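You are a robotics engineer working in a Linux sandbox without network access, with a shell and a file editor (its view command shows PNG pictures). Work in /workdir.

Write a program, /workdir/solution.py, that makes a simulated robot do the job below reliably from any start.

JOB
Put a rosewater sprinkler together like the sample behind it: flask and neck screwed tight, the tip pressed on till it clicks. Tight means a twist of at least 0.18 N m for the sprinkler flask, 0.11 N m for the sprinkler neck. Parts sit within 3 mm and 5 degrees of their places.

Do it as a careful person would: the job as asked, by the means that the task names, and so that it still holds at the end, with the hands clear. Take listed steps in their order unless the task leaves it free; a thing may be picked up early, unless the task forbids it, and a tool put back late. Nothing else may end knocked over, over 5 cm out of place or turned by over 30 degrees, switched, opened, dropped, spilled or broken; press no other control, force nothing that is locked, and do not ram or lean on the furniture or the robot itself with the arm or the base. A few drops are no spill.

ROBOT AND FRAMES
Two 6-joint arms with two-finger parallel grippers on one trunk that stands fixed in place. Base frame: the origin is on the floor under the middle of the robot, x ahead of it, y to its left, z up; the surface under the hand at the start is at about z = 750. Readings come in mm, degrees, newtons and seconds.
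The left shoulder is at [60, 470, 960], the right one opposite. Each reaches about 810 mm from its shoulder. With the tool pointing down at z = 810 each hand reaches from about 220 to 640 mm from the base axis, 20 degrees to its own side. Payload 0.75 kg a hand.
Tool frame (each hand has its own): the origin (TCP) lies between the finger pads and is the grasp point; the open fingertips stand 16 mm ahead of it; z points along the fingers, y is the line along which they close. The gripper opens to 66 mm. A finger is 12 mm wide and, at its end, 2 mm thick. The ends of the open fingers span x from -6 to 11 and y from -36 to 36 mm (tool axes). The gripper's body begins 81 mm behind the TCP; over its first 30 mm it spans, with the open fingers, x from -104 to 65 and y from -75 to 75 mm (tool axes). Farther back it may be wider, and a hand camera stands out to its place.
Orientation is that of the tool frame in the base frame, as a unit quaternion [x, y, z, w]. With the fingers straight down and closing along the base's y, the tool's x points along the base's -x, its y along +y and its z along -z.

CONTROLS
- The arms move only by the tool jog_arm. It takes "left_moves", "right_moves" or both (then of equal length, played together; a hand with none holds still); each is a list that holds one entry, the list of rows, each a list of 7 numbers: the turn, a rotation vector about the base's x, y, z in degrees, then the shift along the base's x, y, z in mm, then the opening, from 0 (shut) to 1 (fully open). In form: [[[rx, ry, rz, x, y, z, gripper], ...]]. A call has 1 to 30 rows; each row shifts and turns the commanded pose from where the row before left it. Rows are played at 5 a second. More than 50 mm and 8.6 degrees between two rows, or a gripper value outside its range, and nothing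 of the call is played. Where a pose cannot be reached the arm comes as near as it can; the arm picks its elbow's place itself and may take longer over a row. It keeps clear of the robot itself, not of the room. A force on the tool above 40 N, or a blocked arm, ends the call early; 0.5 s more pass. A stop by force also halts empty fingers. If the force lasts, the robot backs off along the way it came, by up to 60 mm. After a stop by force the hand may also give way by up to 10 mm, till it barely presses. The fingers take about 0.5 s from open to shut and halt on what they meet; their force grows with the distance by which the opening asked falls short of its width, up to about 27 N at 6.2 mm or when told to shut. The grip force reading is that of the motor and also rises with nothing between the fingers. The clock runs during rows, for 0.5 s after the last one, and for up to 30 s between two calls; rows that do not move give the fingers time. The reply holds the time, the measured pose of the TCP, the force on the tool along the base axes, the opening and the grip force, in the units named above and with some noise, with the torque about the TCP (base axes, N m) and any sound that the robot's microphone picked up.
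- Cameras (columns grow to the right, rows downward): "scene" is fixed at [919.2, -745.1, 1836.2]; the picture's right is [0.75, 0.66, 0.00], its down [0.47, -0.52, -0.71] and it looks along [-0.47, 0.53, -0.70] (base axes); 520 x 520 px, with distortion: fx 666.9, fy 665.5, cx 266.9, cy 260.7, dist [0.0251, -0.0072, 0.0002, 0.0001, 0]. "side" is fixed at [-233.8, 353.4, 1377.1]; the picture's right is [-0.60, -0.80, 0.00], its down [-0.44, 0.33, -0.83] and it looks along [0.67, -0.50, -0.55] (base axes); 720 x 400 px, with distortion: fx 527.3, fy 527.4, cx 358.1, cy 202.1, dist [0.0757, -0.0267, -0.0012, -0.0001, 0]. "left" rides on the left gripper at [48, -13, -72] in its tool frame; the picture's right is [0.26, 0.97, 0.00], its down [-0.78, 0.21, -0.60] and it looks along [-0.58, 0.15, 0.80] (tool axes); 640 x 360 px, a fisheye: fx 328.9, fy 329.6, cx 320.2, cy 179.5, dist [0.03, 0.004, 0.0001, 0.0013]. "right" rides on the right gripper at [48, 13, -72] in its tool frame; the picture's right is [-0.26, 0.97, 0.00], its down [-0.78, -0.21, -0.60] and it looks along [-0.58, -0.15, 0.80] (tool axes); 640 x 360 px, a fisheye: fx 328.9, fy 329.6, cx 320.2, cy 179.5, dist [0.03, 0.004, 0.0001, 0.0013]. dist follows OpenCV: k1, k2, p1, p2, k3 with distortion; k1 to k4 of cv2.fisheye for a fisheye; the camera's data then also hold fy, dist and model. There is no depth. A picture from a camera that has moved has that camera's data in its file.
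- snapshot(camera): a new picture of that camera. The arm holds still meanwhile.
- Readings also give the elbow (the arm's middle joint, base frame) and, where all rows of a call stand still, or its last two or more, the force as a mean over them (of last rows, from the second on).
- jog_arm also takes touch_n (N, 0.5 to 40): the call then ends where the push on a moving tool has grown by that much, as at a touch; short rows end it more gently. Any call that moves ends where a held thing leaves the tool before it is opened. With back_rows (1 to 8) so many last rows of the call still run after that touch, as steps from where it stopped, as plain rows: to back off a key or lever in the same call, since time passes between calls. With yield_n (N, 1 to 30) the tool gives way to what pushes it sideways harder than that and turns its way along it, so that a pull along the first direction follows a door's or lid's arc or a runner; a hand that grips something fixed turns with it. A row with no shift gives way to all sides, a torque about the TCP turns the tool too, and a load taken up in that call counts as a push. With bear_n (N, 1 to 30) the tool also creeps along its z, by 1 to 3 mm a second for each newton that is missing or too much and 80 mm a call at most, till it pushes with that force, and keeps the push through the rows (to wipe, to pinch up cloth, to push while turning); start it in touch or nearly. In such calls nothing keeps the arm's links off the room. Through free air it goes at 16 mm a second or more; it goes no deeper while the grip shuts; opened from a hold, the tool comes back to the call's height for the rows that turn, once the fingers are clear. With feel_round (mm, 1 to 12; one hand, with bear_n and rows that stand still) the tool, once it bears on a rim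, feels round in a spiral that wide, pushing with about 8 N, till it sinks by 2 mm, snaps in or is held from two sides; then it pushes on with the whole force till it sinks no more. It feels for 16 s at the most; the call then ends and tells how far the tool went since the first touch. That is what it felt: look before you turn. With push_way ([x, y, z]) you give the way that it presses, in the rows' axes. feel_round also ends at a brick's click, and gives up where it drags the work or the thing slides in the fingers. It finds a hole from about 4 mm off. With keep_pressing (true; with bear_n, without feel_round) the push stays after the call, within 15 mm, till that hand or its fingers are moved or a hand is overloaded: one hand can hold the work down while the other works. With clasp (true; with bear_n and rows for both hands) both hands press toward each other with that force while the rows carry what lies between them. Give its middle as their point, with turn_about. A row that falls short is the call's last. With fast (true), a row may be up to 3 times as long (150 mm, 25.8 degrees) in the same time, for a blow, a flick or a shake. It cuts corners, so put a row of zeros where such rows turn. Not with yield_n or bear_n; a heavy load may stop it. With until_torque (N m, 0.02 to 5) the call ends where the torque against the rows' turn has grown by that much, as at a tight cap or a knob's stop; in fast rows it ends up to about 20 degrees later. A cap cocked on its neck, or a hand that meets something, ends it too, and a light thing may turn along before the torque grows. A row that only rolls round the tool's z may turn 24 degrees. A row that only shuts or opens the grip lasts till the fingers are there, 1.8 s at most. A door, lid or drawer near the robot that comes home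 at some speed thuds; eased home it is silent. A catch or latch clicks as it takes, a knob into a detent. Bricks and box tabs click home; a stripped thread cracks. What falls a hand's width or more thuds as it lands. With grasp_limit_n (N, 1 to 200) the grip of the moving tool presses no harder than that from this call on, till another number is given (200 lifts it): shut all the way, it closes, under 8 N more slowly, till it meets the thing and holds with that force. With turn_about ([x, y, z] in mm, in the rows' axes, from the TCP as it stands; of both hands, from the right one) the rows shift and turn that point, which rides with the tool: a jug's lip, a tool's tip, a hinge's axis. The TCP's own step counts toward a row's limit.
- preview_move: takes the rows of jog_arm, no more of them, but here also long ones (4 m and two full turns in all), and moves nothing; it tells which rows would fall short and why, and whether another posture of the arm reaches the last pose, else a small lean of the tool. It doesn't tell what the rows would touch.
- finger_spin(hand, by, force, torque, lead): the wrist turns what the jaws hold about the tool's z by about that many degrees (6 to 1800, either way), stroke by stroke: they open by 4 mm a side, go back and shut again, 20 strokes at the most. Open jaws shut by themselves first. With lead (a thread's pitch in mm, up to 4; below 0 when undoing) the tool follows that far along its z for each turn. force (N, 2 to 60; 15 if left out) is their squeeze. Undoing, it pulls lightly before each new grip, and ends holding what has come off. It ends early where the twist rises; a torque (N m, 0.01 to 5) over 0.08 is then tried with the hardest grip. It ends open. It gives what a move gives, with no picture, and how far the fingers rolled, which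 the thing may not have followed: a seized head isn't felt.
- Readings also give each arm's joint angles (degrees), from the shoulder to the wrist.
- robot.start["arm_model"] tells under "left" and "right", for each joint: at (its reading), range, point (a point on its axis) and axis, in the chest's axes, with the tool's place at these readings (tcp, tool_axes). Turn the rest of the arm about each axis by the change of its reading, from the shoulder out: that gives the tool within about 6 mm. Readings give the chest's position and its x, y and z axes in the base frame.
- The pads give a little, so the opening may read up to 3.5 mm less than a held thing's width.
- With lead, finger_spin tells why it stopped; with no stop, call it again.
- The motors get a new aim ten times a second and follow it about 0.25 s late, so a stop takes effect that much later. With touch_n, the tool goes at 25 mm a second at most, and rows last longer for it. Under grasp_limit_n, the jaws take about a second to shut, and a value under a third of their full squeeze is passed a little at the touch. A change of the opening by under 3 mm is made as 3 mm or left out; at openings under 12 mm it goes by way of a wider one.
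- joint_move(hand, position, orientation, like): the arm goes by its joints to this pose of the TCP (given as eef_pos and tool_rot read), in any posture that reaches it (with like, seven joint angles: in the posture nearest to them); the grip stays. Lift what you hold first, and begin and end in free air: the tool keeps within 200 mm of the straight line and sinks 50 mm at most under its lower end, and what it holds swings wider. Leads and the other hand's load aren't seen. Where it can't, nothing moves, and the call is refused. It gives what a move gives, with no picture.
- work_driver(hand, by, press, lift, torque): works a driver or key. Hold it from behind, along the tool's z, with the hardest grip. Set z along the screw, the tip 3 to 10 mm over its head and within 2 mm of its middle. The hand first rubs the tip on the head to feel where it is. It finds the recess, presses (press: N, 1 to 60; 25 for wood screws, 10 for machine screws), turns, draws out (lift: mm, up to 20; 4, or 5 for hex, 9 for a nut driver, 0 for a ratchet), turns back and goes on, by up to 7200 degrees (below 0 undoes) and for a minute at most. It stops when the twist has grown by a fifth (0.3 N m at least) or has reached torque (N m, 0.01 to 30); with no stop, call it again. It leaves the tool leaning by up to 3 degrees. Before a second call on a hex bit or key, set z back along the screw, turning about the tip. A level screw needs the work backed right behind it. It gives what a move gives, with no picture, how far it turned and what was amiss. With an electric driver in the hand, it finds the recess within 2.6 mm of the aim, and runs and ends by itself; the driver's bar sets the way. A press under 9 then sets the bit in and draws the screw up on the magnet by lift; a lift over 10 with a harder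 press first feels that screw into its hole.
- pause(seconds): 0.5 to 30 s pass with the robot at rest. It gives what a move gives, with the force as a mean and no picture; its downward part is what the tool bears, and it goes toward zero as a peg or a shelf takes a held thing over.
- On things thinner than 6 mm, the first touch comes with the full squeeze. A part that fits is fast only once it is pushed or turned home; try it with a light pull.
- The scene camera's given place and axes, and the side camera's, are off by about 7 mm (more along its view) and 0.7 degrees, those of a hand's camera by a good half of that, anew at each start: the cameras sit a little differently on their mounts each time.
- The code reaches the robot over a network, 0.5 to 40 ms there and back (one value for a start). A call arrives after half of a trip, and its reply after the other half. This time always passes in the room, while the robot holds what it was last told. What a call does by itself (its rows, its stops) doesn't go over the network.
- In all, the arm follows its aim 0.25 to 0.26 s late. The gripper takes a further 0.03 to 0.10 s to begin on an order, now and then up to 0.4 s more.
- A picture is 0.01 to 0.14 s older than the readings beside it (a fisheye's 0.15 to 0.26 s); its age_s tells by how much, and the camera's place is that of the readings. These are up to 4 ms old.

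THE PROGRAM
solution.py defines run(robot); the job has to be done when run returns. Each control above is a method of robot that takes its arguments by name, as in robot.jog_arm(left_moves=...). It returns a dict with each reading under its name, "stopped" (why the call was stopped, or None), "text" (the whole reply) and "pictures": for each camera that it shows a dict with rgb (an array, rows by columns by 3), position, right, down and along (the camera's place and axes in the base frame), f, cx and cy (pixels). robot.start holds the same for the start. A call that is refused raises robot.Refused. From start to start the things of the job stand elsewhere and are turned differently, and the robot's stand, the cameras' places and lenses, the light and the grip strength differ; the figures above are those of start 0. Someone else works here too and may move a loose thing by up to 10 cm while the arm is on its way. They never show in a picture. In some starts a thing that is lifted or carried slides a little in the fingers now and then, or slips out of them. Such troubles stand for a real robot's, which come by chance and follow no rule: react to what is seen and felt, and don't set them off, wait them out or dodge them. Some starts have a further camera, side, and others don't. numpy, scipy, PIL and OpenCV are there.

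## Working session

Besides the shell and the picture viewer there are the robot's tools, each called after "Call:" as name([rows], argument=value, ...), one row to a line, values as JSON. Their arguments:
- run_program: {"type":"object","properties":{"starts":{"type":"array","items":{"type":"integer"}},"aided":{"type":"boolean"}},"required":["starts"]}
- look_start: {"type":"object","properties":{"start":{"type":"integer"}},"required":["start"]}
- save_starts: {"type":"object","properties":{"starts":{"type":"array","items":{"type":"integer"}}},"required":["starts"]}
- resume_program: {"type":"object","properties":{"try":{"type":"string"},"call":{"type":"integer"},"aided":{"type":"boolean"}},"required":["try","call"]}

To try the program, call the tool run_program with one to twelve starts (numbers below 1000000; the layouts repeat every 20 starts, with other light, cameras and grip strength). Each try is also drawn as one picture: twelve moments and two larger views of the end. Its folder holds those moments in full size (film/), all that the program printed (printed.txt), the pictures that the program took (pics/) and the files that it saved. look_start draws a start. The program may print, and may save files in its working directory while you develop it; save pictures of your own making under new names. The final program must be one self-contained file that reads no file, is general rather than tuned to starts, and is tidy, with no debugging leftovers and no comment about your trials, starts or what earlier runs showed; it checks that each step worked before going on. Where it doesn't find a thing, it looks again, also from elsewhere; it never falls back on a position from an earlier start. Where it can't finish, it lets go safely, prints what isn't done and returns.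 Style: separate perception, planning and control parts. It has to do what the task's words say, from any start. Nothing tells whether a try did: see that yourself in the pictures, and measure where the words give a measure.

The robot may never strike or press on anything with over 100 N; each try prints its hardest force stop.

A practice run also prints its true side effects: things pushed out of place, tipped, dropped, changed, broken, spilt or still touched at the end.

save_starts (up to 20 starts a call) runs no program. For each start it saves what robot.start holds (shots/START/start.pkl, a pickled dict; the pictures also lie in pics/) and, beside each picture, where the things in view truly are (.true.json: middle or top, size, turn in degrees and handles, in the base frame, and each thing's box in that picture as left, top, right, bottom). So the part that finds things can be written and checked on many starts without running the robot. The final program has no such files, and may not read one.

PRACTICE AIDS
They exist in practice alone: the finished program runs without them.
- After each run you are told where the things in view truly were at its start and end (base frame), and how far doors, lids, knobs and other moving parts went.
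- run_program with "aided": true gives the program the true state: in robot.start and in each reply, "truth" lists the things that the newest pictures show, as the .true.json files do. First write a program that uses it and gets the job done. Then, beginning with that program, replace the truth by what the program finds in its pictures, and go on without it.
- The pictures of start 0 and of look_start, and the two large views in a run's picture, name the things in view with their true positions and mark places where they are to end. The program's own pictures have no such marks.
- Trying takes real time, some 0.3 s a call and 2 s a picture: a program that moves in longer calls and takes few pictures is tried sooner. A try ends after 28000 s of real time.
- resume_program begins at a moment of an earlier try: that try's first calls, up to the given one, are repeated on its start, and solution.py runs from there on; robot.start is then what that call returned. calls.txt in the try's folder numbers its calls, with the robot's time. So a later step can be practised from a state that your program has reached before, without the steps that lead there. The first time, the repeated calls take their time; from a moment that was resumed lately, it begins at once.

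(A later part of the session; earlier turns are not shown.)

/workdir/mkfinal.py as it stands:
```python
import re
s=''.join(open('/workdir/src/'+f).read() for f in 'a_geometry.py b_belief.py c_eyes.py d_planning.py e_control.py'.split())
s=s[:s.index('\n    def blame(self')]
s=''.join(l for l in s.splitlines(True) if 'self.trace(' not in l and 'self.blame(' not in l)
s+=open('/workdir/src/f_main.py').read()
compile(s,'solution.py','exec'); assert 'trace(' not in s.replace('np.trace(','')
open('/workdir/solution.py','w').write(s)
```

```bash
cd /workdir && cat src/d_planning.py
```

```text
# ======================================================================== planning

def tool_axes(heading, tilt=0.0, roll=0.0):
    """The tool pointing down, then leaning so that it points toward the heading, then rolled about its own z."""
    return turn(UP * heading) @ turn([0, -tilt, 0]) @ np.diag([-1.0, 1.0, -1.0]) @ turn(UP * roll)


def grasp_pose(grip, frame, axes):
    """The tool's pose, with these axes, for a grip on a part that has this frame."""
    return pose(outward(frame, grip.height * UP) - axes @ grip.seat, axes)


def holding_pose(hold, bottom, axes):
    """The tool's pose, with about these axes, in which a part held so stands upright with its bottom at a point."""
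    axes = rotation_onto(axes @ hold[:3, 2], UP) @ axes
    return pose(bottom - axes @ hold[:3, 3], axes)


def backed_off(tool, distance):
    """A pose moved as nearly upward as it can be without its fingers moving across their gap."""
    return shifted(tool, distance * unit(UP - tool[2, 1] * tool[:3, 1]))


def footing(part, hold):
    """The frame (tool axes) of the ground on which a part, held so, can be set most upright without the gripper touching it."""
    shape, axis = SHAPES[part], hold[:3, 2]
    for lean in np.arange(0, angle_between(axis, -UP) + 1, 2.0):
        level = pose(rotation=rotation_onto(UP, turn(unit(np.cross(axis, -UP)) * lean) @ axis))
        points = inward(level, outward(hold, shape.rings))
        ground = level @ pose([*points.mean((0, 1))[:2], points[..., 2].min()])
        if Gripper.lowest(Gripper.BODY, inverse(ground)) > Board.felt_z + 9 and angle_between(ground[:3, 2], -UP) < 50:
            break
    return ground


def approach_gap(grip):
    return min(OPENING, grip.width + 24)


class Gripper:
    """Boxes (low corner, high corner) around a gripper, in its tool's axes."""
    BODY = np.array([[[30, -35, -111], [70, 35, -62]], [[-104, -75, -140], [65, 75, -81]],
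                     [[-55, -55, -240], [55, 55, -140]]], float)
    FINGER = np.array([[[-7, 0, 0], [12, 9, 17]], [[-14, 0, -20], [16, 18, 0]],
                       [[-23, 0, -45], [22, 32, -20]], [[-32, 0, -81], [30, 42, -45]]], float)
    FINGERTIP = np.array([6.0, 0.0, 16.5])

    @classmethod
    def fingers(cls, gap):
        one = cls.FINGER + [0, gap / 2, 0]
        return np.concatenate([one, np.sort(one * [1, -1, 1], axis=1)])

    @staticmethod
    def around(shape, hold):
        heights = np.linspace(0, shape.height, 4)
        rings = [outward(hold, [[x * r, y * r, z] for x, y in ((1, 0), (0, 1), (-1, 0), (0, -1)) for z in (a, b)])
                 for a, b in zip(heights, heights[1:]) for r in [max(map(shape.radius_at, np.linspace(a, b, 5)))]]
        return np.array([[ring.min(0), ring.max(0)] for ring in rings])

    @staticmethod
    def distance(boxes, tool, points):
        """From the nearest point to the nearest box; below zero by how deep it lies inside."""
        if not len(points):
            return np.inf
        beyond = np.abs(inward(tool, points)[:, None] - boxes.mean(1)) - (boxes[:, 1] - boxes[:, 0]) / 2
        return float((np.linalg.norm(np.maximum(beyond, 0), axis=2) + np.minimum(beyond.max(2), 0)).min())

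    @staticmethod
    def lowest(boxes, tool):
        return float(tool[2, 3] + np.minimum(boxes[:, 0] * tool[2, :3], boxes[:, 1] * tool[2, :3]).sum(1).min())


Gripper.SKIN = np.vstack([low + np.array(list(product(np.linspace(0, 1, count), repeat=3))) * (high - low)
                          for boxes, count in ((Gripper.BODY, 5), (Gripper.fingers(OPENING), 3)) for low, high in boxes])


class Room:
    """What a hand has to keep clear of: the known things, and whatever may stand around the work area."""
    FENCE_DISTANCE, FENCE_HEIGHT = 68.0, 215.0
    FENCE_WAYS = np.array([turn(UP * angle)[:2, 0] for angle in range(-100, 101, 10)]).T
    SAFE = 1.0

    def __init__(self, belief, area, hands):
        self.points = {name: outward(belief.pose(name), body.shape.skin)
                       for name, body in belief.bodies.items() if belief.carrier(name) in (None, *hands)}
        self.points.update({hand: outward(belief.pose(hand), Gripper.SKIN) for hand in hands})
        self.fence = (area @ self.FENCE_WAYS).max(0) + self.FENCE_DISTANCE if len(area) else np.inf

    def clearance(self, tool, gap, load=None, touching=()):
        """The fingers and their load may come close to the things that they are to touch; the rest may not."""
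        front = Gripper.fingers(gap) if load is None else np.concatenate([Gripper.fingers(gap), load])
        others = [points for name, points in self.points.items() if name not in touching]
        return min((outward(tool, Gripper.SKIN)[:, ::2] - [TRUNK_FRONT, TRUNK_TOP]).max(1).min(),
                   Gripper.distance(Gripper.BODY, tool, np.vstack(list(self.points.values()))),
                   Gripper.distance(front, tool, np.vstack(others)),
                   Gripper.lowest(Gripper.BODY, tool) - TABLE_Z - Board.felt_z,
                   np.inf if touching else Gripper.lowest(front, tool) - TABLE_Z - Board.felt_z)

    def risk(self, tool):
        """Zero for a gripper well within the fence around the work area or well over it; grows as it goes beyond."""
        points = outward(tool, Gripper.SKIN)
        beyond = np.minimum((points[:, :2] @ self.FENCE_WAYS - self.fence).max(1), TABLE_Z + self.FENCE_HEIGHT - points[:, 2])
        return max(0.0, beyond.max() + 15) / 12

    def greatest_risk(self, point):
        """The risk that may be run to work at a point: a little more than an upright gripper runs there."""
        return 3.0 + max(0.0, (point[:2] @ self.FENCE_WAYS - self.fence).max() + 75) / 12


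class Planner:
    """Chooses places, grips, views and ways. Poses are true ones; postures are joint angles as they will read."""
    UPRIGHT_REACH = 548.0
    EASY_ELBOW = 58.0
    TILTS = (0, 12, *(side * tilt for tilt in (20, 28, 36, 44, 52, 62, 75, 90, 105, 120, 135, 150, 165) for side in (1, -1)))
    LEAST_CLEARANCE = 6.0
    OVERVIEWS = ((400, 150, 0, 30), (420, 0, 10, 30), (380, 290, 0, 15), (540, 120, 20, 20), (300, 60, 0, 30))
    CLOSE_VIEWS = ((320, 15, 35), (290, 0, -35), (260, 25, 0))
    NEAR_VIEWS = ((15, (70, 40)), (15, (0, 20, -20)), (15, (-70, -40)), (-15, (0, 60, -60)))

    def __init__(self, belief):
        self.belief = belief
        self.area, self.table_edge = np.zeros((0, 2)), np.inf

    def mark_area(self):
        """The table is sure to be there between the places where the boards and the foot have stood."""
        belief = self.belief
        rim = [belief.position("foot")[:2] + SHAPES["foot"].radius * turn(UP * a)[:2, 0] for a in range(0, 360, 30)]
        corners = [outward(belief.pose(name), np.c_[SHAPES[name].corners, np.zeros(4)])[:, :2] for name in BOARDS]
        self.area = cv2.convexHull(np.vstack([self.area, rim, *corners]).astype(np.float32))[:, 0]

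    def room(self, *hands):
        """The room as it stands, with these hands in it."""
        return Room(self.belief, self.area, hands)

    def heading(self, hand, point):
        return bearing(point - self.belief.chains[hand].shoulder)

    def reach(self, hand, point):
        return np.linalg.norm((point - self.belief.chains[hand].shoulder)[..., :2], axis=-1)

    def nearer_hand(self, point):
        return min(HANDS, key=lambda hand: self.reach(hand, point))

    # ---------------------------------------------------------------- postures

    def _guess(self, hand, goal):
        """A rough posture for a pose: the arm turned toward the wrist, and the wrist turned as the pose has it."""
        chain = self.belief.chains[hand]
        joints = np.array([self.heading(hand, goal[:3, 3] - 200 * goal[:3, 2]), 25, 75, 0, 0, 0.0])
        straight = chain.forward(joints)[:3, :3]
        first, bend, last = Rotation.from_matrix(straight.T @ goal[:3, :3]).as_euler("ZYZ", degrees=True)
        return joints + [0, 0, 0, -first, bend, -last]

    def posture(self, hand, goal, seed=None, spare=1.0):
        """The posture for a pose, or None where the arm would be stretched, at a limit or near a singular place."""
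        chain = self.belief.chains[hand]
        joints = chain.solve(goal, self._guess(hand, goal) if seed is None else seed)
        if joints is None:
            return None
        joints = joints - self.belief.joint_error(hand, joints - self.belief.joint_error(hand, joints))
        low = np.maximum(chain.limits[:, 0] + 3, [-175, -175, 24 + 14 * spare, -165, 8 + 12 * spare, -175])
        high = np.minimum(chain.limits[:, 1] - 3, [175, 175, 175, 165, 175, 175])
        return joints if (joints > low).all() and (joints < high).all() else None

    def pose_at(self, hand, joints):
        return self.belief.chains[hand].forward(joints + self.belief.joint_error(hand, joints))

    def line(self, hand, joints, goal, step):
        """Postures along the straight way from a posture to a pose, or None."""
        start = self.pose_at(hand, joints)
        change = difference(goal, start)
        count = int(max(np.linalg.norm(change[3:]) / step, np.linalg.norm(change[:3]) / 5)) + 1
        path = [joints]
        for share in np.arange(1, count + 1) / count:
            between = pose(start[:3, 3] + share * change[3:], turn(share * change[:3]) @ start[:3, :3])
            path.append(self.posture(hand, between, path[-1], spare=0.0))
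            if path[-1] is None:
                return None
        return path[1:]

    def above(self, hand, tool, height):
        """The pose at a height straight over another, leaning outward as far as it takes to reach there."""
        across = turn(UP * self.heading(hand, tool[:3, 3]))[:, 1]
        for lean in range(0, 41, 5):
            top = pose([*tool[:2, 3], height], turn(-lean * across) @ tool[:3, :3])
            if self.posture(hand, top, spare=0.7) is not None:
                break
        return top

    def _raised(self, hand, joints, height):
        tool = self.pose_at(hand, joints)
        return [] if tool[2, 3] > height - 5 else self.line(hand, joints, self.above(hand, tool, height), 22)

    def route(self, hand, goal, gap, load=None):
        """Postures that lead up, across (in a swing, or else straight) and down to a pose, no higher than it takes to stay clear."""
        start, end, room = self.belief.joints[hand], self.posture(hand, goal, spare=0.5), self.room(OTHER[hand])
        if end is None:
            return None
        heights = [self.pose_at(hand, joints)[2, 3] for joints in (start, end)]
        for swing, height in product((True, False), np.arange(min(heights), 1140, 20)):
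            up, down = self._raised(hand, start, height), self._raised(hand, end, height)
            if up is None or down is None:
                continue
            first, last = ([start, *up][-1], [end, *down][-1])
            count = int(np.abs((last - first) * [1, 1, 1, 0.7, 0.7, 0.4]).sum() / 4) + 3
            across = np.linspace(first, last, count)[1:] if swing else self.line(hand, first, self.pose_at(hand, last), 25)
            if across is None:
                continue
            tools = [self.pose_at(hand, joints) for joints in (first, *across)]
            risks = np.array([room.risk(tool) for tool in tools])
            valley = np.maximum(np.minimum.accumulate(risks), np.minimum.accumulate(risks[::-1])[::-1])
            if (risks <= np.maximum(valley + 0.1, room.SAFE)).all() and min(room.clearance(tool, gap, load) for tool in tools) > 14:
                return [*up, *across, *[end, *down][-2::-1]]
        return None

    # ---------------------------------------------------------------- grips

    def _strain(self, hand, tool, rise, room, gap, touching):
        """The cost of working at a pose and of coming straight down to it from so much higher; endless if it can't be."""
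        risk = room.risk(tool)
        joints = self.posture(hand, tool) if risk < room.greatest_risk(tool[:3, 3]) else None
        if joints is None or self.posture(hand, backed_off(tool, rise), joints) is None:
            return np.inf
        clearance = min(room.clearance(backed_off(tool, share * rise), gap, None, touching) for share in (0, 0.5, 1))
        if clearance < self.LEAST_CLEARANCE:
            return np.inf
        return (max(0.0, 18 - clearance) / 5 + risk + max(0.0, self.EASY_ELBOW - joints[2]) / 12
                + abs(joints[3]) / 60 + abs(joints[5]) / 120 + 3 * abs(tool[2, 1]))

    @staticmethod
    def _best_axes(heading, tilt, judge):
        """The cost and the axes of the cheapest of the tool's poses that a judge makes of axes all around a heading, or None."""
        best = None
        for offset in sorted(range(-160, 181, 20), key=abs):
            if best and best[0] < abs(offset) / 150:
                break
            cost, tool = judge(tool_axes(heading + offset, tilt))
            if cost < (best[0] if best else np.inf):
                best = cost, tool[:3, :3]
        return best

    def grasp(self, grip, part, axes):
        """The tool's pose for a grip on a part, raised till the fingertips just touch level ground, or clear a board's edge."""
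        tool = grasp_pose(grip, self.belief.pose(part), axes)
        tips = outward(tool, list(product((-5, 9), np.outer((-0.5, 0.5), (grip.width, approach_gap(grip) + 6)).ravel(), (16.5,))))
        ground = self.belief.ground(tips)
        margin = 1.0 if np.ptp(ground) else -0.5
        return shifted(tool, max(0.0, (ground + margin - tips[:, 2]).max()) * UP)

    def taking(self, hand, part, tilt, room):
        """Cost and axes of the best way for a hand to take a part with this tilt against the part's axis, or None."""
        frame, grip = self.belief.pose(part), PARTS[part].carry
        lean = rotation_onto(UP, frame[:3, 2])
        touching = (*self.belief.stack(part), self.belief.bodies[part].parent or part)

        def judge(axes):
            tool = self.grasp(grip, part, lean @ axes)
            level = abs(tool[2, 1]) < 0.65 and angle_between(tool[:3, 2], -UP) < 46
            deep = tool[2, 3] < grasp_pose(grip, frame, lean @ axes)[2, 3] + 6
            return self._strain(hand, tool, 30, room, approach_gap(grip), touching) if level and deep else np.inf, tool

        heading = bearing(frame[:3, 2]) if angle_between(frame[:3, 2], UP) > 10 else self.heading(hand, frame[:3, 3])
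        return self._best_axes(heading, tilt, judge)

    def putting(self, hand, part, hold, bottom, room, again=False):
        """Cost and axes of the best way to set a part, held so, down at a point, or None.

        A part that is to be turned over again has to be taken from the opposite side, so room for that counts as well.
        """
        rise = 25 if part == "foot" else SHAPES[PARTS[part].base].height - PARTS[part].loose + 12
        manner = rise, room, approach_gap(PARTS[part].carry), (part, *self.belief.stack("foot"))

        def judge(axes):
            tool = holding_pose(hold, bottom, axes)
            cost = self._strain(hand, tool, *manner)
            if again and cost < np.inf:
                cost += min(6.0, *(self._strain(taker, holding_pose(hold, bottom, turn(180 * UP) @ axes), *manner) for taker in HANDS))
            return cost, tool

        return self._best_axes(self.heading(hand, bottom), np.arctan2(-hold[0, 2], -hold[2, 2]) / DEG, judge)

    def grip(self, part, bottom=None):
        """The cost, hand and axes with which a free hand takes a part, so that it can put it down at a point if one is given; or None."""
        belief, room, best = self.belief, self.room(), None
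        lean = angle_between(belief.pose(part)[:3, 2], UP)
        for tilt, hand in product(self.TILTS, HANDS):
            cost = abs(tilt) / (7 if bottom is None else 20) + (0.7 if tilt and PARTS[part].thread else 0.0)
            if (best and best[0] < cost) or abs(abs(tilt) - lean) > 46 or belief.held(hand):
                continue
            if bottom is not None and (abs(tilt) > 90 or self.reach(hand, bottom) > 595 + 205 * np.sin(abs(tilt) * DEG)):
                continue
            taking = self.taking(hand, part, tilt, room)
            if taking and bottom is not None:
                putting = self.putting(hand, part, inverse(grasp_pose(PARTS[part].carry, np.eye(4), tool_axes(0, tilt))), bottom, room)
                taking = putting and (taking[0] + putting[0], taking[1])
            if taking and (best is None or cost + taking[0] < best[0]):
                best = cost + taking[0], hand, taking[1]
        return best

    # ---------------------------------------------------------------- places

    def driver(self, point):
        """The hand that can best stand upright over a point to screw there, or None."""
        hand = self.nearer_hand(point)
        return hand if self.reach(hand, point) < self.UPRIGHT_REACH + 12 else None

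    def _stray_distance(self, spots):
        """How far some spots are from the nearest stray part."""
        distance = np.full(spots.shape[:-1], np.inf)
        for name, share in product(self.belief.strays(), (0.15, 0.5, 0.85)):
            point = outward(self.belief.pose(name), share * SHAPES[name].height * UP)
            distance = np.minimum(distance, np.linalg.norm((spots - point)[..., :2], axis=-1) - SHAPES[name].radius)
        return distance

    def _leeway(self, spots):
        """How far a foot at these spots is from the boards and from stray parts."""
        gaps = [np.maximum(np.abs(inward(self.belief.pose(name), spots)[..., :2]) - SHAPES[name].half, 0) for name in BOARDS]
        return np.minimum(np.linalg.norm(gaps, axis=-1).min(0), self._stray_distance(spots)) - SHAPES["foot"].radius

    def _slide_lengths(self, start, spots):
        """The lengths of the foot's straight ways to some spots; endless where something is in the way."""
        leeway = self._leeway(np.linspace(start, spots, 16))
        return np.where(leeway.min(0) >= min(8.0, leeway[0, 0] - 0.5), np.linalg.norm(spots - start, axis=1), np.inf)

    def _table_spots(self, step):
        """The foot's place and a grid of spots, and how far each lies within the known part of the table."""
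        low, high = np.minimum(self.area.min(0), [self.table_edge + 10, np.inf]), self.area.max(0)
        table = cv2.convexHull(np.float32([*self.area, low, [low[0], high[1]]]))
        spots = np.vstack([self.belief.position("foot"), spots_between(low, high, step)])
        return spots, np.array([cv2.pointPolygonTest(table, (float(x), float(y)), True) for x, y, _ in spots])

    def spare_place(self, hand, part):
        """A free spot of the table, and the tool's axes, for setting a held part down as upright as may be; or None."""
        belief, room, best = self.belief, self.room(), (np.inf, None)
        hold = belief.relative(part, hand)
        ground = footing(part, hold)
        spots, inside = self._table_spots(15.0)
        free = self._leeway(spots) + SHAPES["foot"].radius - approach_gap(PARTS[part].carry) / 2
        cost = np.linalg.norm(spots - belief.position(part), axis=1) / 300 + np.maximum(50 - inside, 0) / 12 + np.maximum(25 - free, 0) / 5
        for name in set(belief.bodies) - {*BOARDS, part}:
            cost += np.maximum((165 if name == "sample" else 120) - np.linalg.norm((spots - belief.position(name))[:, :2], axis=1), 0) / 12
        cost[(inside < 10) | (free < 8) | (self.reach(hand, spots) > 700)] = np.inf
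        for index in np.argsort(cost)[:100]:
            if cost[index] + 1 >= best[0]:
                break
            putting = self.putting(hand, part, ground, spots[index], room, again=angle_between(hold[:3, 2], ground[:3, 2]) > 10)
            if putting and cost[index] + putting[0] < best[0]:
                best = cost[index] + putting[0], (spots[index], putting[1])
        return best[1]

    def slide(self):
        """The foot's way, as two points, to the best free spot where a hand can screw; None if there is no such spot."""
        belief, start = self.belief, self.belief.position("foot")
        spots, inside = self._table_spots(6.0)
        free, reaches = self._leeway(spots), [self.reach(hand, spots) for hand in HANDS]
        near, far = np.min(reaches, axis=0), np.max(reaches, axis=0)
        cost = (np.maximum(near - 515, 0) / 20 + np.maximum(far - 600, 0) / 50 + np.maximum(25 - free, 0) / 10
                + np.maximum(45 - inside, 0) / 12 + np.maximum(125 - self._stray_distance(spots), 0) / 12)
        cost[1:] += 1.0
        for name in set(belief.bodies) - {*BOARDS, *belief.stack("foot")}:
            distance = np.linalg.norm((spots - belief.position(name))[:, :2], axis=1)
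            cost += np.where(distance < (165 if name == "sample" else 55), np.inf, np.maximum(125 - distance, 0) / 40)
        fits = (near < self.UPRIGHT_REACH) & (far < 700) & (inside > 20) & (free > 10) & np.isfinite(cost)
        if not fits.any():
            return None
        bends = np.vstack([start, spots[(inside > 0) & (free > 8) & (free < 30)][::7]])
        lengths = self._slide_lengths(start, bends)[:, None] + [self._slide_lengths(bend, spots[fits]) for bend in bends]
        lengths[1:] += 30
        total = cost[fits] + lengths / 300
        bend, site = np.unravel_index(total.argmin(), total.shape)
        return [bends[bend], spots[fits][site]] if np.isfinite(total.min()) else None

    # ---------------------------------------------------------------- views

    def view(self, hand, point, distance, tilt=0.0, offset=0.0, sight=22.0):
        """The tool's pose from which its camera has a point so many degrees off the way that the fingers point."""
        axes = tool_axes(self.heading(hand, point) + offset, tilt)
        line = axes @ [-np.sin(sight * DEG), 0, np.cos(sight * DEG)]
        return pose(point - distance * line - axes @ self.belief.mounts[hand][:3, 3], axes)

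    def _free(self, hand, views, room):
        """Those of some poses that a hand can get to and that are well clear of everything."""
        return (tool for tool in views if room.risk(tool) <= room.SAFE and room.clearance(tool, OPENING) > 35
                and self.posture(hand, tool) is not None and self.route(hand, tool, OPENING))

    def overviews(self, hand):
        """Poses high over the table from which a hand sees its side of it, the most telling ones first."""
        side = 1 if hand == "left" else -1
        views = [self.view(hand, np.array([x, y * side, TABLE_Z]), 400, tilt, offset * side) for x, y, tilt, offset in self.OVERVIEWS]
        return list(self._free(hand, views, self.room(OTHER[hand])))

    def close_views(self, hand, point):
        """Poses from which a hand sees the things around a point from unlike sides."""
        room, views = self.room(OTHER[hand]), []
        for distance, tilt, offset in self.CLOSE_VIEWS:
            views += islice(self._free(hand, (self.view(hand, point, distance + more, tilt, offset) for more in range(0, 101, 25)), room), 1)
        return views

    def near_views(self, hand, part):
        """Poses from which a hand sees one part from unlike sides, each as near as there is room for."""
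        room, views, height = self.room(OTHER[hand]), [], SHAPES[part].height
        middle = outward(self.belief.pose(part), height / 2 * UP)
        for tilt, offsets in self.NEAR_VIEWS:
            tools = (self.view(hand, middle, distance, tilt, offset) for distance in np.arange(120 + height, 360, 18) for offset in offsets)
            views += islice(self._free(hand, tools, room), 1)
        return views

    def lookout(self, hand, point):
        """A pose from which a hand watches the other one work at a point, across that one's own view; or None."""
        worker, views = self.belief.pose(OTHER[hand]), []
        for distance, tilt, offset in product((220, 260, 300, 340), (34, 26, 18, 10), range(-45, 46, 15)):
            tool = self.view(hand, point, distance, tilt, offset, sight=36.0)
            alike = abs(unit(tool[:2, 0]) @ unit(worker[:2, 0]))
            hidden = behind_trunk(outward(tool, self.belief.mounts[hand][:3, 3]), self.belief.position("foot") + 10 * UP)
            views.append((distance / 80 - tilt / 16 + abs(offset) / 90 + 2 * alike ** 2 + 0.7 * hidden, tool))
        return next(self._free(hand, (tool for _, tool in sorted(views, key=lambda view: view[0])), self.room(OTHER[hand])), None)
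```

```bash
cd /workdir && sed -n 1,330p src/e_control.py
```

```text
# ======================================================================== control: one arm

class Arm:
    """Drives one arm to true poses, making up for the sag and the dead bands of its soft joints."""
    DEAD_BAND = np.array([0.13, 0.8, 0.38, 0.12, 0.19, 0.1])
    FINEST = np.array([0.04, 0.06, 0.06, 0.08, 0.08, 0.1])
    STIFFNESS = np.array([1.5, 3.5, 3.5, 0.5, 1.2, 0.3])
    WRIST_FRICTION = 0.04

    def __init__(self, hand, robot, eyes, planner):
        self.hand, self.robot, self.eyes, self.planner = hand, robot, eyes, planner
        self.belief, self.chain = eyes.belief, eyes.belief.chains[hand]
        side = 1 if hand == "left" else -1
        self.home = pose([250, 300 * side, 1080], tool_axes(-40 * side))
        self.command, self.command_known = read_pose(eyes.reading, hand), False
        self.sag = np.array([0.0, -1.0, -0.3, 0.0, 0.0, 0.0])
        self.opening, self.grip = min(1.0, self.read("finger_gap") / OPENING), None

    def read(self, name):
        return self.eyes.reading[self.hand + "_" + name]

    @property
    def joints(self):
        return self.belief.joints[self.hand]

    @property
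    def tool(self):
        return self.belief.pose(self.hand)

    def jump(self, command):
        """Goes to a pose by the joints, after which the commanded pose is known exactly."""
        like = self.chain.to_reading(self.joints)
        try:
            reply = self.robot.joint_move(hand=self.hand, position=command[:3, 3].tolist(), like=like,
                                          orientation=Rotation.from_matrix(command[:3, :3]).as_quat().tolist())
        except self.robot.Refused:
            return
        self.eyes.note(reply)
        self.command, self.command_known = command, not reply["stopped"]

    def recover_command(self):
        """A stop leaves the commanded pose unknown; this, in free air, makes it known again."""
        if not self.command_known:
            self.jump(self.command)

    def _play(self, commands, rest=0, **options):
        """Plays commanded poses as rows, then so many rows that stand still. Returns why it was stopped, if it was."""
        commands = [*commands, *[[self.command, *commands][-1]] * rest]
        for first in range(0, len(commands), 30):
            batch = [self.command, *commands[first:first + 30]]
            rows = [[*difference(b, a).tolist(), self.opening] for a, b in zip(batch, batch[1:])]
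            reply = self.robot.jog_arm(**{self.hand + "_moves": [rows]}, **options)
            self.eyes.note(reply)
            self.command = batch[-1]
            if reply["stopped"]:
                self.command, self.command_known = self.chain.forward(self.joints + self.sag), False
                return reply["stopped"]
        return None

    def _follow(self, path, push=0.0, free=True, rest=0):
        if path is None:
            raise Setback(f"the {self.hand} hand finds no way")
        path = np.array(path)
        steps = np.diff([self.joints, *path], axis=0)
        bend = self.chain.forward_rates(path[-1])[1][5] / DEG / 1000 * -push / self.STIFFNESS
        ways = np.where(np.abs(bend) > 0.05, np.sign(bend), np.clip(steps * len(path) / self.FINEST, -1, 1))
        aims = [self.command, *(self.chain.forward(aim) for aim in path + self.sag + bend + ways * self.DEAD_BAND)]
        commands = []
        for a, b in zip(aims, aims[1:]):
            change = difference(b, a)
            count = int(max(np.linalg.norm(change[3:]) / 45, np.linalg.norm(change[:3]) / 8)) + 1
            commands += [pose(a[:3, 3] + share * change[3:], turn(share * change[:3]) @ a[:3, :3])
                         for share in np.arange(1, count + 1) / count]
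        stopped = self._play(commands, rest)
        if stopped:
            raise Setback(f"the {self.hand} arm was stopped: {stopped}")
        if free:
            gain = 0.8 if np.abs(steps[:, :5].sum(0)).max() > 4 else 0.35
            self.sag = np.clip(self.sag + gain * np.abs(ways[-1]) * (path[-1] - self.joints), -4, 4)

    def go(self, goal, step=12.0, **manner):
        """Goes straight to a pose; push (N) adds a downward force, and free tells that nothing is being touched."""
        self._follow(self.planner.line(self.hand, self.joints, goal, step), **manner)

    def travel(self, goal, load=None):
        """Goes to a pose over whatever is in the way and comes to rest there."""
        self._follow(self.planner.route(self.hand, goal, self.read("finger_gap"), load), rest=2)
        self.recover_command()

    def settle(self, goal, leeway, tolerance=0.6, tries=4):
        """Corrects until the tool is at a pose, or up to so much above or below it."""
        for _ in range(tries):
            miss = difference(goal, self.tool)
            if np.linalg.norm(miss[3:5]) < tolerance and abs(miss[5]) < leeway and np.abs(miss[:2]).max() < tolerance:
                return
            self.go(shifted(goal, -miss[5] * UP) if 0 < miss[5] < leeway else goal, step=2.0)

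    def press(self, force, start=None):
        """Bears down with about this force where the tool stands, or straight under a start; zero takes the force off."""
        goal = self.tool if start is None else shifted(start, (self.tool - start)[2, 3] * UP)
        self.go(goal, push=force, free=False, rest=1)

    def roll(self, angle, step=20.0, rest=0, **options):
        """Turns the tool about its own z. Returns why it was stopped, if it was."""
        count = int(abs(angle) / step) + 1
        return self._play([self.command @ pose(rotation=turn(UP * angle * k / count)) for k in range(1, count + 1)],
                          rest, **options)

    def twist(self, readings):
        """The mean twist that the tool exerts about its z, less the wrist's own friction."""
        torques = [self.read("torque")]
        while len(torques) < readings:
            self._play([], rest=1)
            torques.append(self.read("torque"))
        return -np.mean(torques, axis=0) @ self.tool[:3, 2] - self.WRIST_FRICTION

    def set_gap(self, gap):
        self.opening = float(min(1.0, gap / OPENING))
        self._play([], rest=4)

    def shut(self, grip):
        self.grip = grip
        self.set_gap(0)

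    def holds_something(self):
        return self.opening == 0 and self.read("finger_gap") > 5

    def holds_properly(self):
        return self.holds_something() and -4.5 < self.read("finger_gap") - self.grip.width < 1.5


# ======================================================================== control: the job

class Assembler:
    """Carries out the steps of the job and checks each of them."""
    ON_TABLE = (0.02, 0.02, 0.01, 2.0, 2.0, 0.1)
    ON_STUD = (0.7, 0.7, 0.01, 0.4, 0.4, 1.5)
    IN_HAND = (1.5, 1.5, 0.01, 0.8, 0.8, 0.7)
    NUDGED = (0, 0, 0, 1.5, 1.5, 0)
    RELIEF = {"neck": 6.0, "flask": 5.2, "bead": 0.0, "foot": 4.0}
    TOUCH = 1.5
    STROKE_START, STROKE_END = 160.0, -150.0
    FREE_TURN = 1050.0
    MOST_SETBACKS, MOST_REPEATS = 16, 5

    def __init__(self, robot):
        self.eyes = Eyes(robot)
        self.belief = self.eyes.belief
        self.planner = Planner(self.belief)
        self.arms = {hand: Arm(hand, robot, self.eyes, self.planner) for hand in HANDS}
        self.to_do = list(PARTS)[1:]
        self.turned = dict.fromkeys(PARTS, 0.0)

    def load(self, hand):
        part = self.belief.held(hand)
        return Gripper.around(SHAPES[part], self.belief.relative(part, hand)) if part else None

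    def park(self, hand):
        arm = self.arms[hand]
        if np.linalg.norm((arm.tool - arm.home)[:3, 3]) > 40:
            arm.travel(arm.home, self.load(hand))

    def use(self, hand):
        """The arm of a hand, with the other one out of its way."""
        self.park(OTHER[hand])
        return self.arms[hand]

    def height(self, part):
        return self.belief.relative(part, PARTS[part].base)[2, 3]

    def destination(self, part):
        return outward(self.belief.pose(PARTS[part].base), PARTS[part].loose * UP)

    def lean(self, part):
        return angle_between(self.belief.pose(part)[:3, 2], UP)

    def top(self, point, radius):
        """The height of the highest thing that stands so near to a point."""
        points = np.vstack([[*point[:2], TABLE_Z], *self.planner.room().points.values()])
        return points[np.linalg.norm((points - point)[:, :2], axis=1) < radius, 2].max()

    # ---------------------------------------------------------------- looking

    def see(self, cameras, *needed):
        """Looks through these cameras and makes sure that the needed things are still where they were."""
        eyes = self.eyes
        eyes.moved.clear()
        pictures = [eyes.look(camera) for camera in cameras]
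        for name in needed:
            if any(name in self.belief.stack(mover) for mover in eyes.moved):
                raise Setback(f"the {name} has been moved")
            if eyes.gone(name, pictures) and not self.belief.carrier(name):
                raise Setback(f"the {name} is not where it was")

    def survey(self, suspects):
        """Finds the things from above, then learns the errors of both arms and cameras from nearer views.

        Parts that are lost, lie about or are suspect are then sought one by one.
        """
        eyes, belief, pictures = self.eyes, self.belief, []
        for views in (slice(2), slice(2, None)):
            for hand in HANDS:
                arm = self.use(hand)
                for view in self.planner.overviews(hand)[views]:
                    if views.stop or eyes.missing - {"sample"}:
                        pictures += self.look_from(arm, [view])
        if eyes.missing - {"sample"}:
            raise Setback("not found: " + ", ".join(eyes.missing))
        self.planner.mark_area()
        for hand, board in zip(HANDS[::-1], BOARDS[::-1]):
            between = (2 * belief.position(board) + belief.position("foot")) / 3
            pictures += self.look_from(self.use(hand), self.planner.close_views(hand, between))
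        for part in self.to_do:
            if not belief.carrier(part) and eyes.unconfirmed(part, pictures):
                belief.bodies.pop(part, None)
        if not eyes.moved:
            eyes.refit(pictures)
        if self.planner.table_edge == np.inf:
            self.planner.table_edge = eyes.table_edge(self.planner.area[:, 0].min())
        for part in self.to_do:
            if part in (*belief.strays(), *suspects) and part in belief.bodies and not belief.carrier(part):
                self.examine(part, belief.pose(part))
            if part not in belief.bodies and not any(self.examine(part, rough) for rough in eyes.glimpse(part, pictures)):
                raise Setback(f"the {part} is not found")
        eyes.first_survey = eyes.first_survey or (belief.copy(), pictures)

    def look_from(self, arm, views):
        pictures = []
        for view in views:
            arm.travel(view, self.load(arm.hand))
            pictures.append(self.eyes.look(arm.hand))
        return pictures

    def examine(self, part, rough):
        """Looks from near by at the place where a part seems to be. Returns whether it is there."""
        self.belief.put(part, None, rough, self.eyes.ASTRAY)
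        arm = self.use(self.planner.nearer_hand(rough[:3, 3]))
        pictures = self.look_from(arm, self.planner.near_views(arm.hand, part))
        del self.belief.bodies[part]
        return bool(pictures) and self.eyes.pin_down(part, rough, pictures)

    # ---------------------------------------------------------------- taking

    def check_hold(self, arm, part):
        if not arm.holds_properly():
            raise Setback(f"the {arm.hand} hand has no proper grip on the {part}")

    def hover(self, arm, part, grip, axes):
        """Goes with open fingers to just over a part, stopping to look before it sinks among its neighbours."""
        def over(height):
            return self.planner.above(arm.hand, backed_off(self.planner.grasp(grip, part, axes), 30), height)
        arm.set_gap(approach_gap(grip))
        grasp = self.planner.grasp(grip, part, axes)[:3, 3]
        lowest = max(self.top(grasp, 35) + 35, grasp[2] + 45)
        highest = max(lowest, self.top(grasp, 130) + 35)
        arm.travel(over(highest))
        self.see([arm.hand], part)
        for height in np.linspace(highest, lowest, round((highest - lowest) / 30) + 1)[1:]:
            arm.go(over(height), rest=2)
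            self.see([arm.hand], part)

    def close_in(self, arm, part, grip, axes):
        """Comes down around a part, looking on the way, and shuts the fingers on it."""
        for rise in (22, 7):
            arm.go(backed_off(self.planner.grasp(grip, part, axes), rise), rest=2)
            self.see([arm.hand], part)
        arm.settle(self.planner.grasp(grip, part, axes), 1.2)
        arm.shut(grip)
        self.check_hold(arm, part)

    def grasp(self, part, bottom):
        """Shuts a free hand on a part, in a way that lets it bring the part to a point if one is given. Returns the arm."""
        choice = self.planner.grip(part, bottom)
        if choice is None:
            raise Setback(f"no grip for the {part} is in reach")
        _, hand, axes = choice
        arm = self.use(hand)
        self.hover(arm, part, PARTS[part].carry, axes)
        self.close_in(arm, part, PARTS[part].carry, axes)
        return arm

    def take(self, part, bottom=None):
        """Lifts a part off its peg or the ground. Returns the arm."""
        belief = self.belief
        arm = self.grasp(part, bottom)
        sigma = self.IN_HAND if belief.bodies[part].parent else np.multiply(self.IN_HAND, 2.5)
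        belief.hand_over(part, arm.hand, sigma)
        self.turned[part] = 0.0
        self.see([arm.hand])
        start = arm.tool
        arm.go(shifted(start, 20 * UP), step=3, free=False)
        arm.go(shifted(start, 34 * UP), step=5, rest=2)
        self.check_hold(arm, part)
        belief.loosen(part, sigma)
        self.see([arm.hand], part)
        return arm

    # ---------------------------------------------------------------- putting

    def putting_axes(self, arm, part, hold, bottom):
        putting = self.planner.putting(arm.hand, part, hold, bottom, self.planner.room())
        if putting is None:
            raise Setback(f"the {part} cannot be put down as it is held")
        return putting[1]

    def rise(self, arm):
        """Goes straight up until the fingers and their load are over what stands beneath them."""
        start, load = arm.tool, self.load(arm.hand)
        boxes = Gripper.fingers(arm.read("finger_gap")) if load is None else np.concatenate([Gripper.fingers(0), load])
        climb = self.top(start[:3, 3], 45) + 10 - Gripper.lowest(boxes, start)
        if climb > 0:
            arm.go(shifted(start, min(climb, 12 if load is None else 30) * UP), step=6, free=False)
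            arm.go(self.planner.above(arm.hand, arm.tool, start[2, 3] + max(climb, 15)), rest=2)

    def let_go(self, arm):
        arm.press(0)
        arm.set_gap(arm.read("finger_gap") + 26)
        self.rise(arm)

    def set_down(self, arm, part):
        """Sets a held part on a free spot of the table, as upright as may be; where there is none in reach, it stays in the hand."""
        belief, place = self.belief, self.planner.spare_place(arm.hand, part)
        if place is None:
            return

        def over(height):
            return shifted(holding_pose(footing(part, belief.relative(part, arm.hand)), *place), height * UP)
```

```bash
cd /workdir && sed -n 330,620p src/e_control.py; cat src/f_main.py
```

```text
        arm.travel(self.planner.above(arm.hand, over(0), over(45)[2, 3]), self.load(arm.hand))
        belief.loosen(part, self.IN_HAND)
        self.see([arm.hand])
        arm.go(over(10), step=6)
        arm.go(over(0), step=2, push=self.TOUCH, free=False, rest=1)
        self.trace(arm, part, "SET DOWN")
        belief.put(part, None, belief.pose(part), self.eyes.ASTRAY)
        self.let_go(arm)

    def stand_up(self, part):
        """Turns a stray part over, in as many goes as it takes, till it can be brought to its place.

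        The tip is nearly round and easily misjudged, so it has to stand upright for that.
        """
        belief, planner = self.belief, self.planner
        for _ in range(self.MOST_REPEATS):
            if part not in belief.strays() or (planner.grip(part, self.destination(part)) and (part != "tip" or self.lean(part) < 10)):
                return
            if not planner.grip(part):
                self.site_foot(crowded=True)
            self.set_down(self.take(part), part)
            if not belief.carrier(part) and not self.examine(part, belief.pose(part)):
                raise Setback(f"the {part} has not stayed where it was set down")

    def move_foot(self, way):
        """Slides the work, which is too heavy to be lifted at arm's length, over the table; the hand bears most of its weight."""
        belief = self.belief
        handle = next(name for name in self.RELIEF if name in belief.stack("foot"))
        bend, bottom = np.array(way) + belief.position(handle) - belief.position("foot")
        arm = self.grasp(handle, bottom)
        hold = belief.relative(handle, arm.hand)
        goal = holding_pose(hold, bottom, self.putting_axes(arm, handle, hold, bottom))
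        belief.hand_over("foot", arm.hand, self.IN_HAND)
        try:
            for stage in (holding_pose(hold, bend, arm.tool[:3, :3]), goal):
                arm.go(stage, step=5, push=-self.RELIEF[handle], free=False, rest=1)
                self.trace(arm, "foot")
                self.check_hold(arm, handle)
            arm.go(shifted(goal, -UP), step=2, free=False, rest=1)
        finally:
            belief.put("foot", None, pose([*belief.position("foot")[:2], TABLE_Z]), self.ON_TABLE)
        self.let_go(arm)
        self.see([arm.hand], "foot")

    def site_foot(self, crowded=False):
        """Brings the foot to where the hands can work on it. Once it bears parts, it is moved only if it has to be."""
        belief, planner = self.belief, self.planner
        if crowded or len(belief.stack("foot")) == 1 or not planner.driver(belief.position("foot")):
            way = planner.slide()
            if way and np.linalg.norm(way[-1] - belief.position("foot")) > 10:
                self.move_foot(way)
        if not planner.driver(belief.position("foot")):
            raise Setback("the foot is out of reach")

    def watch(self, arm, point):
        """Brings the other hand to where it sees a point from the side. Returns the cameras that see the point."""
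        other = self.arms[OTHER[arm.hand]]
        lookout = self.planner.lookout(other.hand, point)
        if lookout is None:
            return [arm.hand]
        other.travel(lookout)
        return [arm.hand, other.hand]

    def put_on(self, arm, part):
        """Lowers a held part over the stud of its base until it rests. Returns the cameras that see it there."""
        belief, base, rest = self.belief, PARTS[part].base, PARTS[part].loose
        entry = SHAPES[base].height
        allowance, steepest = PARTS[part].play
        axes = self.putting_axes(arm, part, belief.relative(part, arm.hand), belief.position(base) + rest * UP)

        def over(height):
            return holding_pose(belief.relative(part, arm.hand), outward(belief.pose(base), height * UP), axes)

        def look(loosen=True):
            self.check_hold(arm, part)
            if loosen:
                belief.loosen(part, self.IN_HAND)
                belief.loosen("foot", self.NUDGED)
            self.see(cameras, part, "foot")
            self.trace(arm, part)

        self.park(OTHER[arm.hand])
        arm.travel(self.planner.above(arm.hand, over(entry), over(entry + 30)[2, 3]), self.load(arm.hand))
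        cameras = self.watch(arm, outward(belief.pose(base), entry * UP))
        look()
        for _ in range(9):
            arm.go(over(entry + 14), step=5, rest=2)
            look(loosen=False)
            arm.go(over(entry + 7), step=2, rest=2)
            look(loosen=False)
            arm.settle(over(entry + 3.5), 2.2)
            arm.go(over(entry - 4), step=1.5, free=False, rest=1)
            self.trace(arm, part)
            for push in (0, 1.5, 3):
                if self.height(part) > rest + allowance / 3 and (push < 2 or self.height(part) < entry - 3):
                    deepest = rest - 1 if self.height(part) < entry - 3 else self.height(part) - 3
                    arm.go(over(deepest), step=2, push=push, free=False, rest=1)
                    self.trace(arm, part)
            look()
            if self.height(part) < rest + allowance and self.lean(part) < steepest:
                self.seat(part, rest)
                return cameras
            arm.go(shifted(arm.tool, (entry + 16 - self.height(part)) * UP), step=3, free=False, rest=2)
            look()
        raise Setback(f"the {part} does not go onto the {base}")

    def seat(self, part, height):
        self.belief.put(part, PARTS[part].base, pose(height * UP), self.ON_STUD)
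        self.belief.loosen("foot", self.NUDGED)

    # ---------------------------------------------------------------- screwing

    def screw(self, part, holder):
        """Turns a part that rests on its thread until it is tight, taking hold anew for each stroke of the wrist."""
        belief, grip = self.belief, PARTS[part].thread.grip
        ready = holder and holder.hand == self.planner.driver(belief.position("foot")) and angle_between(holder.tool[:3, 2], -UP) < 2.5
        if ready:
            self.spin(holder, part)
        if holder:
            self.let_go(holder)
            self.see([holder.hand], part)
        self.site_foot()
        arm = self.use(self.planner.driver(belief.position("foot")))
        heading = self.planner.heading(arm.hand, belief.position("foot"))
        if not ready:
            self.hover(arm, part, grip, tool_axes(heading))
        arm.set_gap(approach_gap(grip))
        for _ in range(8):
            arm.go(shifted(grasp_pose(grip, belief.pose(part), tool_axes(heading + arm.joints[5])), 26 * UP))
            arm.recover_command()
            arm.roll(arm.joints[5] - self.STROKE_START)
            self.close_in(arm, part, grip, tool_axes(heading + self.STROKE_START))
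            if self.spin(arm, part) and self.tighten(arm, part):
                self.let_go(arm)
                self.seat(part, PARTS[part].home)
                return arm
            arm.press(0)
            arm.set_gap(approach_gap(grip))
            arm.go(shifted(arm.tool, 10 * UP), step=6, free=False)
        raise Setback(f"the {part} does not get tight")

    def spin(self, arm, part):
        """Turns a gripped part quickly along the free length of its thread. Returns whether the wrist can go on to tighten."""
        start, loose, home = arm.joints[5], PARTS[part].loose, PARTS[part].home
        angle, stopped = min(start - self.STROKE_END, self.FREE_TURN - self.turned[part]), None
        if angle > 10:
            arm.press(4)
            stopped = arm.roll(angle, until_torque=0.1)
            self.turned[part] = self.FREE_TURN if stopped else self.turned[part] + angle
            self.trace(arm, part, self.turned[part])
        self.seat(part, loose + (home - loose) * self.turned[part] / self.FREE_TURN)
        return not stopped and arm.joints[5] > self.STROKE_END + 80

    def tighten(self, arm, part):
        """Turns a gripped part in small steps until the twist is well over what is needed or grows no more."""
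        _, needed, push = PARTS[part].thread
        twist, strains = 0.0, []
        arm.press(push)
        while arm.joints[5] > self.STROKE_END and len(strains) < 14:
            if arm.roll(8.0 if twist < 0.4 * needed else 3.0, rest=2):
                return False
            self.check_hold(arm, part)
            twist = arm.twist(1)
            if twist > 0.5 * needed or len(strains) > 1:
                twist = arm.twist(5)
                strains += [twist] * bool(twist > 0.5 * needed)
            self.trace(arm, part, 'twist %.3f' % twist)
            if twist > 1.3 * needed + 0.03:
                return True
        return len(strains) > 2 and np.mean(sorted(strains)[-3:]) > needed + 0.03

    # ---------------------------------------------------------------- pressing

    def press_home(self, part, holder):
        """Pushes a gripped part down, harder and harder, until it clicks."""
        arm = holder or self.grasp(part, self.belief.position(part))
        start, clicked = arm.tool, False
        for force in (6, 9, 11, 13, 15, 17):
            arm.press(force, start)
            self.trace(arm, part, force)
            clicked = any(sound in self.eyes.reading["text"] for sound in ("snap", "click"))
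            if clicked or not arm.holds_properly():
                break
        self.seat(part, PARTS[part].home if clicked else PARTS[part].loose)
        self.let_go(arm)
        if not clicked:
            self.belief.hand_over(part, None, self.eyes.ASTRAY)
            raise Setback(f"the {part} does not click")

    def press_square(self, part):
        """Presses on a part's top with shut fingers, as it may have clicked in askew. Returns the arm."""
        belief, planner, place = self.belief, self.planner, self.belief.position(part)
        arm = self.use(planner.nearer_hand(place))
        axes = tool_axes(planner.heading(arm.hand, place))

        def over(height):
            return pose(outward(belief.pose(part), (SHAPES[part].height + height) * UP) - axes @ Gripper.FINGERTIP, axes)

        axes = planner.above(arm.hand, over(0), over(30)[2, 3])[:3, :3]
        arm.travel(over(24))
        self.see([arm.hand], part)
        arm.go(over(10), step=4, rest=2)
        self.see([arm.hand], part)
        arm.set_gap(0)
        arm.settle(over(3), 1.5)
        arm.go(over(0), step=1.5, free=False, rest=1)
        start = arm.tool
        for force in (5, 8, 10, 0):
            arm.press(force, start)
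            self.trace(arm, part, force)
        arm.go(shifted(arm.tool, 12 * UP), step=4, free=False)
        self.let_go(arm)
        return arm

    # ---------------------------------------------------------------- the whole

    def fit(self, part):
        """Brings a part from wherever it is to its place and fastens it."""
        belief, holder, cameras = self.belief, None, []
        if part not in belief.stack("foot"):
            self.site_foot()
            self.stand_up(part)
            if not belief.carrier(part):
                self.take(part, self.destination(part))
            holder = self.arms[belief.carrier(part)]
            cameras = self.put_on(holder, part)
        if PARTS[part].thread:
            cameras = self.watch(self.screw(part, holder), belief.position(part))
        elif PARTS[part].home < PARTS[part].loose:
            if holder or self.height(part) > PARTS[part].home + 2.5:
                self.press_home(part, holder)
            cameras = self.watch(self.press_square(part), belief.position(part))
        elif holder:
            self.let_go(holder)
        self.see(cameras, part)
        self.trace(self.arms["left"], part, "FITTED")
        if abs(self.height(part) - PARTS[part].home) > 2.5 or self.lean(part) > 4.5:
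            raise Setback(f"the {part} does not sit in its place")

    def withdraw(self):
        """Gets both hands empty and clear of the work."""
        belief = self.belief
        for arm in self.arms.values():
            if not arm.holds_something():
                belief.bodies.pop(belief.held(arm.hand), None)
            if belief.held(arm.hand):
                self.rise(arm)
            else:
                self.let_go(arm)
        for hand in sorted(HANDS, key=lambda hand: (bool(belief.held(hand)), -self.arms[hand].tool[2, 3])):
            if belief.held(hand):
                self.set_down(self.arms[hand], belief.held(hand))
            self.park(hand)

    def assemble(self):
        """Fits the parts in their order. Whatever goes wrong, it clears the hands and looks at everything anew."""
        setbacks = Counter()
        for arm in self.arms.values():
            arm.jump(arm.home)
        while self.to_do and sum(setbacks.values()) < self.MOST_SETBACKS and self.MOST_REPEATS not in setbacks.values():
            try:
                if setbacks:
                    self.withdraw()
                self.survey(suspects=self.to_do[:1] if max(setbacks.values(), default=0) > 1 else [])
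                while self.to_do:
                    self.fit(self.to_do[0])
                    self.to_do.pop(0)
            except Exception as setback:
                print(f"Setback: {setback}.")
                self.blame(setback)
                setbacks[str(setback)] += 1

    def finish(self):
        """Ends with the hands empty and clear of the work. Returns whether they are."""
        for _ in range(3):
            try:
                self.withdraw()
            except Exception as setback:
                print(f"Setback while withdrawing: {setback}.")
                continue
            if not any(arm.holds_something() for arm in self.arms.values()):
                return True
        return False

    def blame(self, *args):
        pass

    def trace(self, *args):
        pass


def run(robot):
    assembler = Assembler(robot)
    assembler.assemble()
    if not assembler.finish():
        print("Not done: the hands are not clear of the work.")
    if assembler.to_do:
        print(f"Not done: the sprinkler lacks its {', '.join(assembler.to_do)}.")
    else:
        print("The sprinkler is put together.")
```

```bash
cd /workdir && cp -r src src_v6 && python mkfinal.py && cp solution.py final_v2.py && wc -l solution.py && python -m pyflakes solution.py 2>&1 | head; grep -n "trace\|blame\|truth\|pickle\|open(" solution.py
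```

```text
2190 solution.py
python3.13: No module named pyflakes
1082:            doubt = np.sqrt(np.trace(belief.doubt(name, picture.camera, place)))
```

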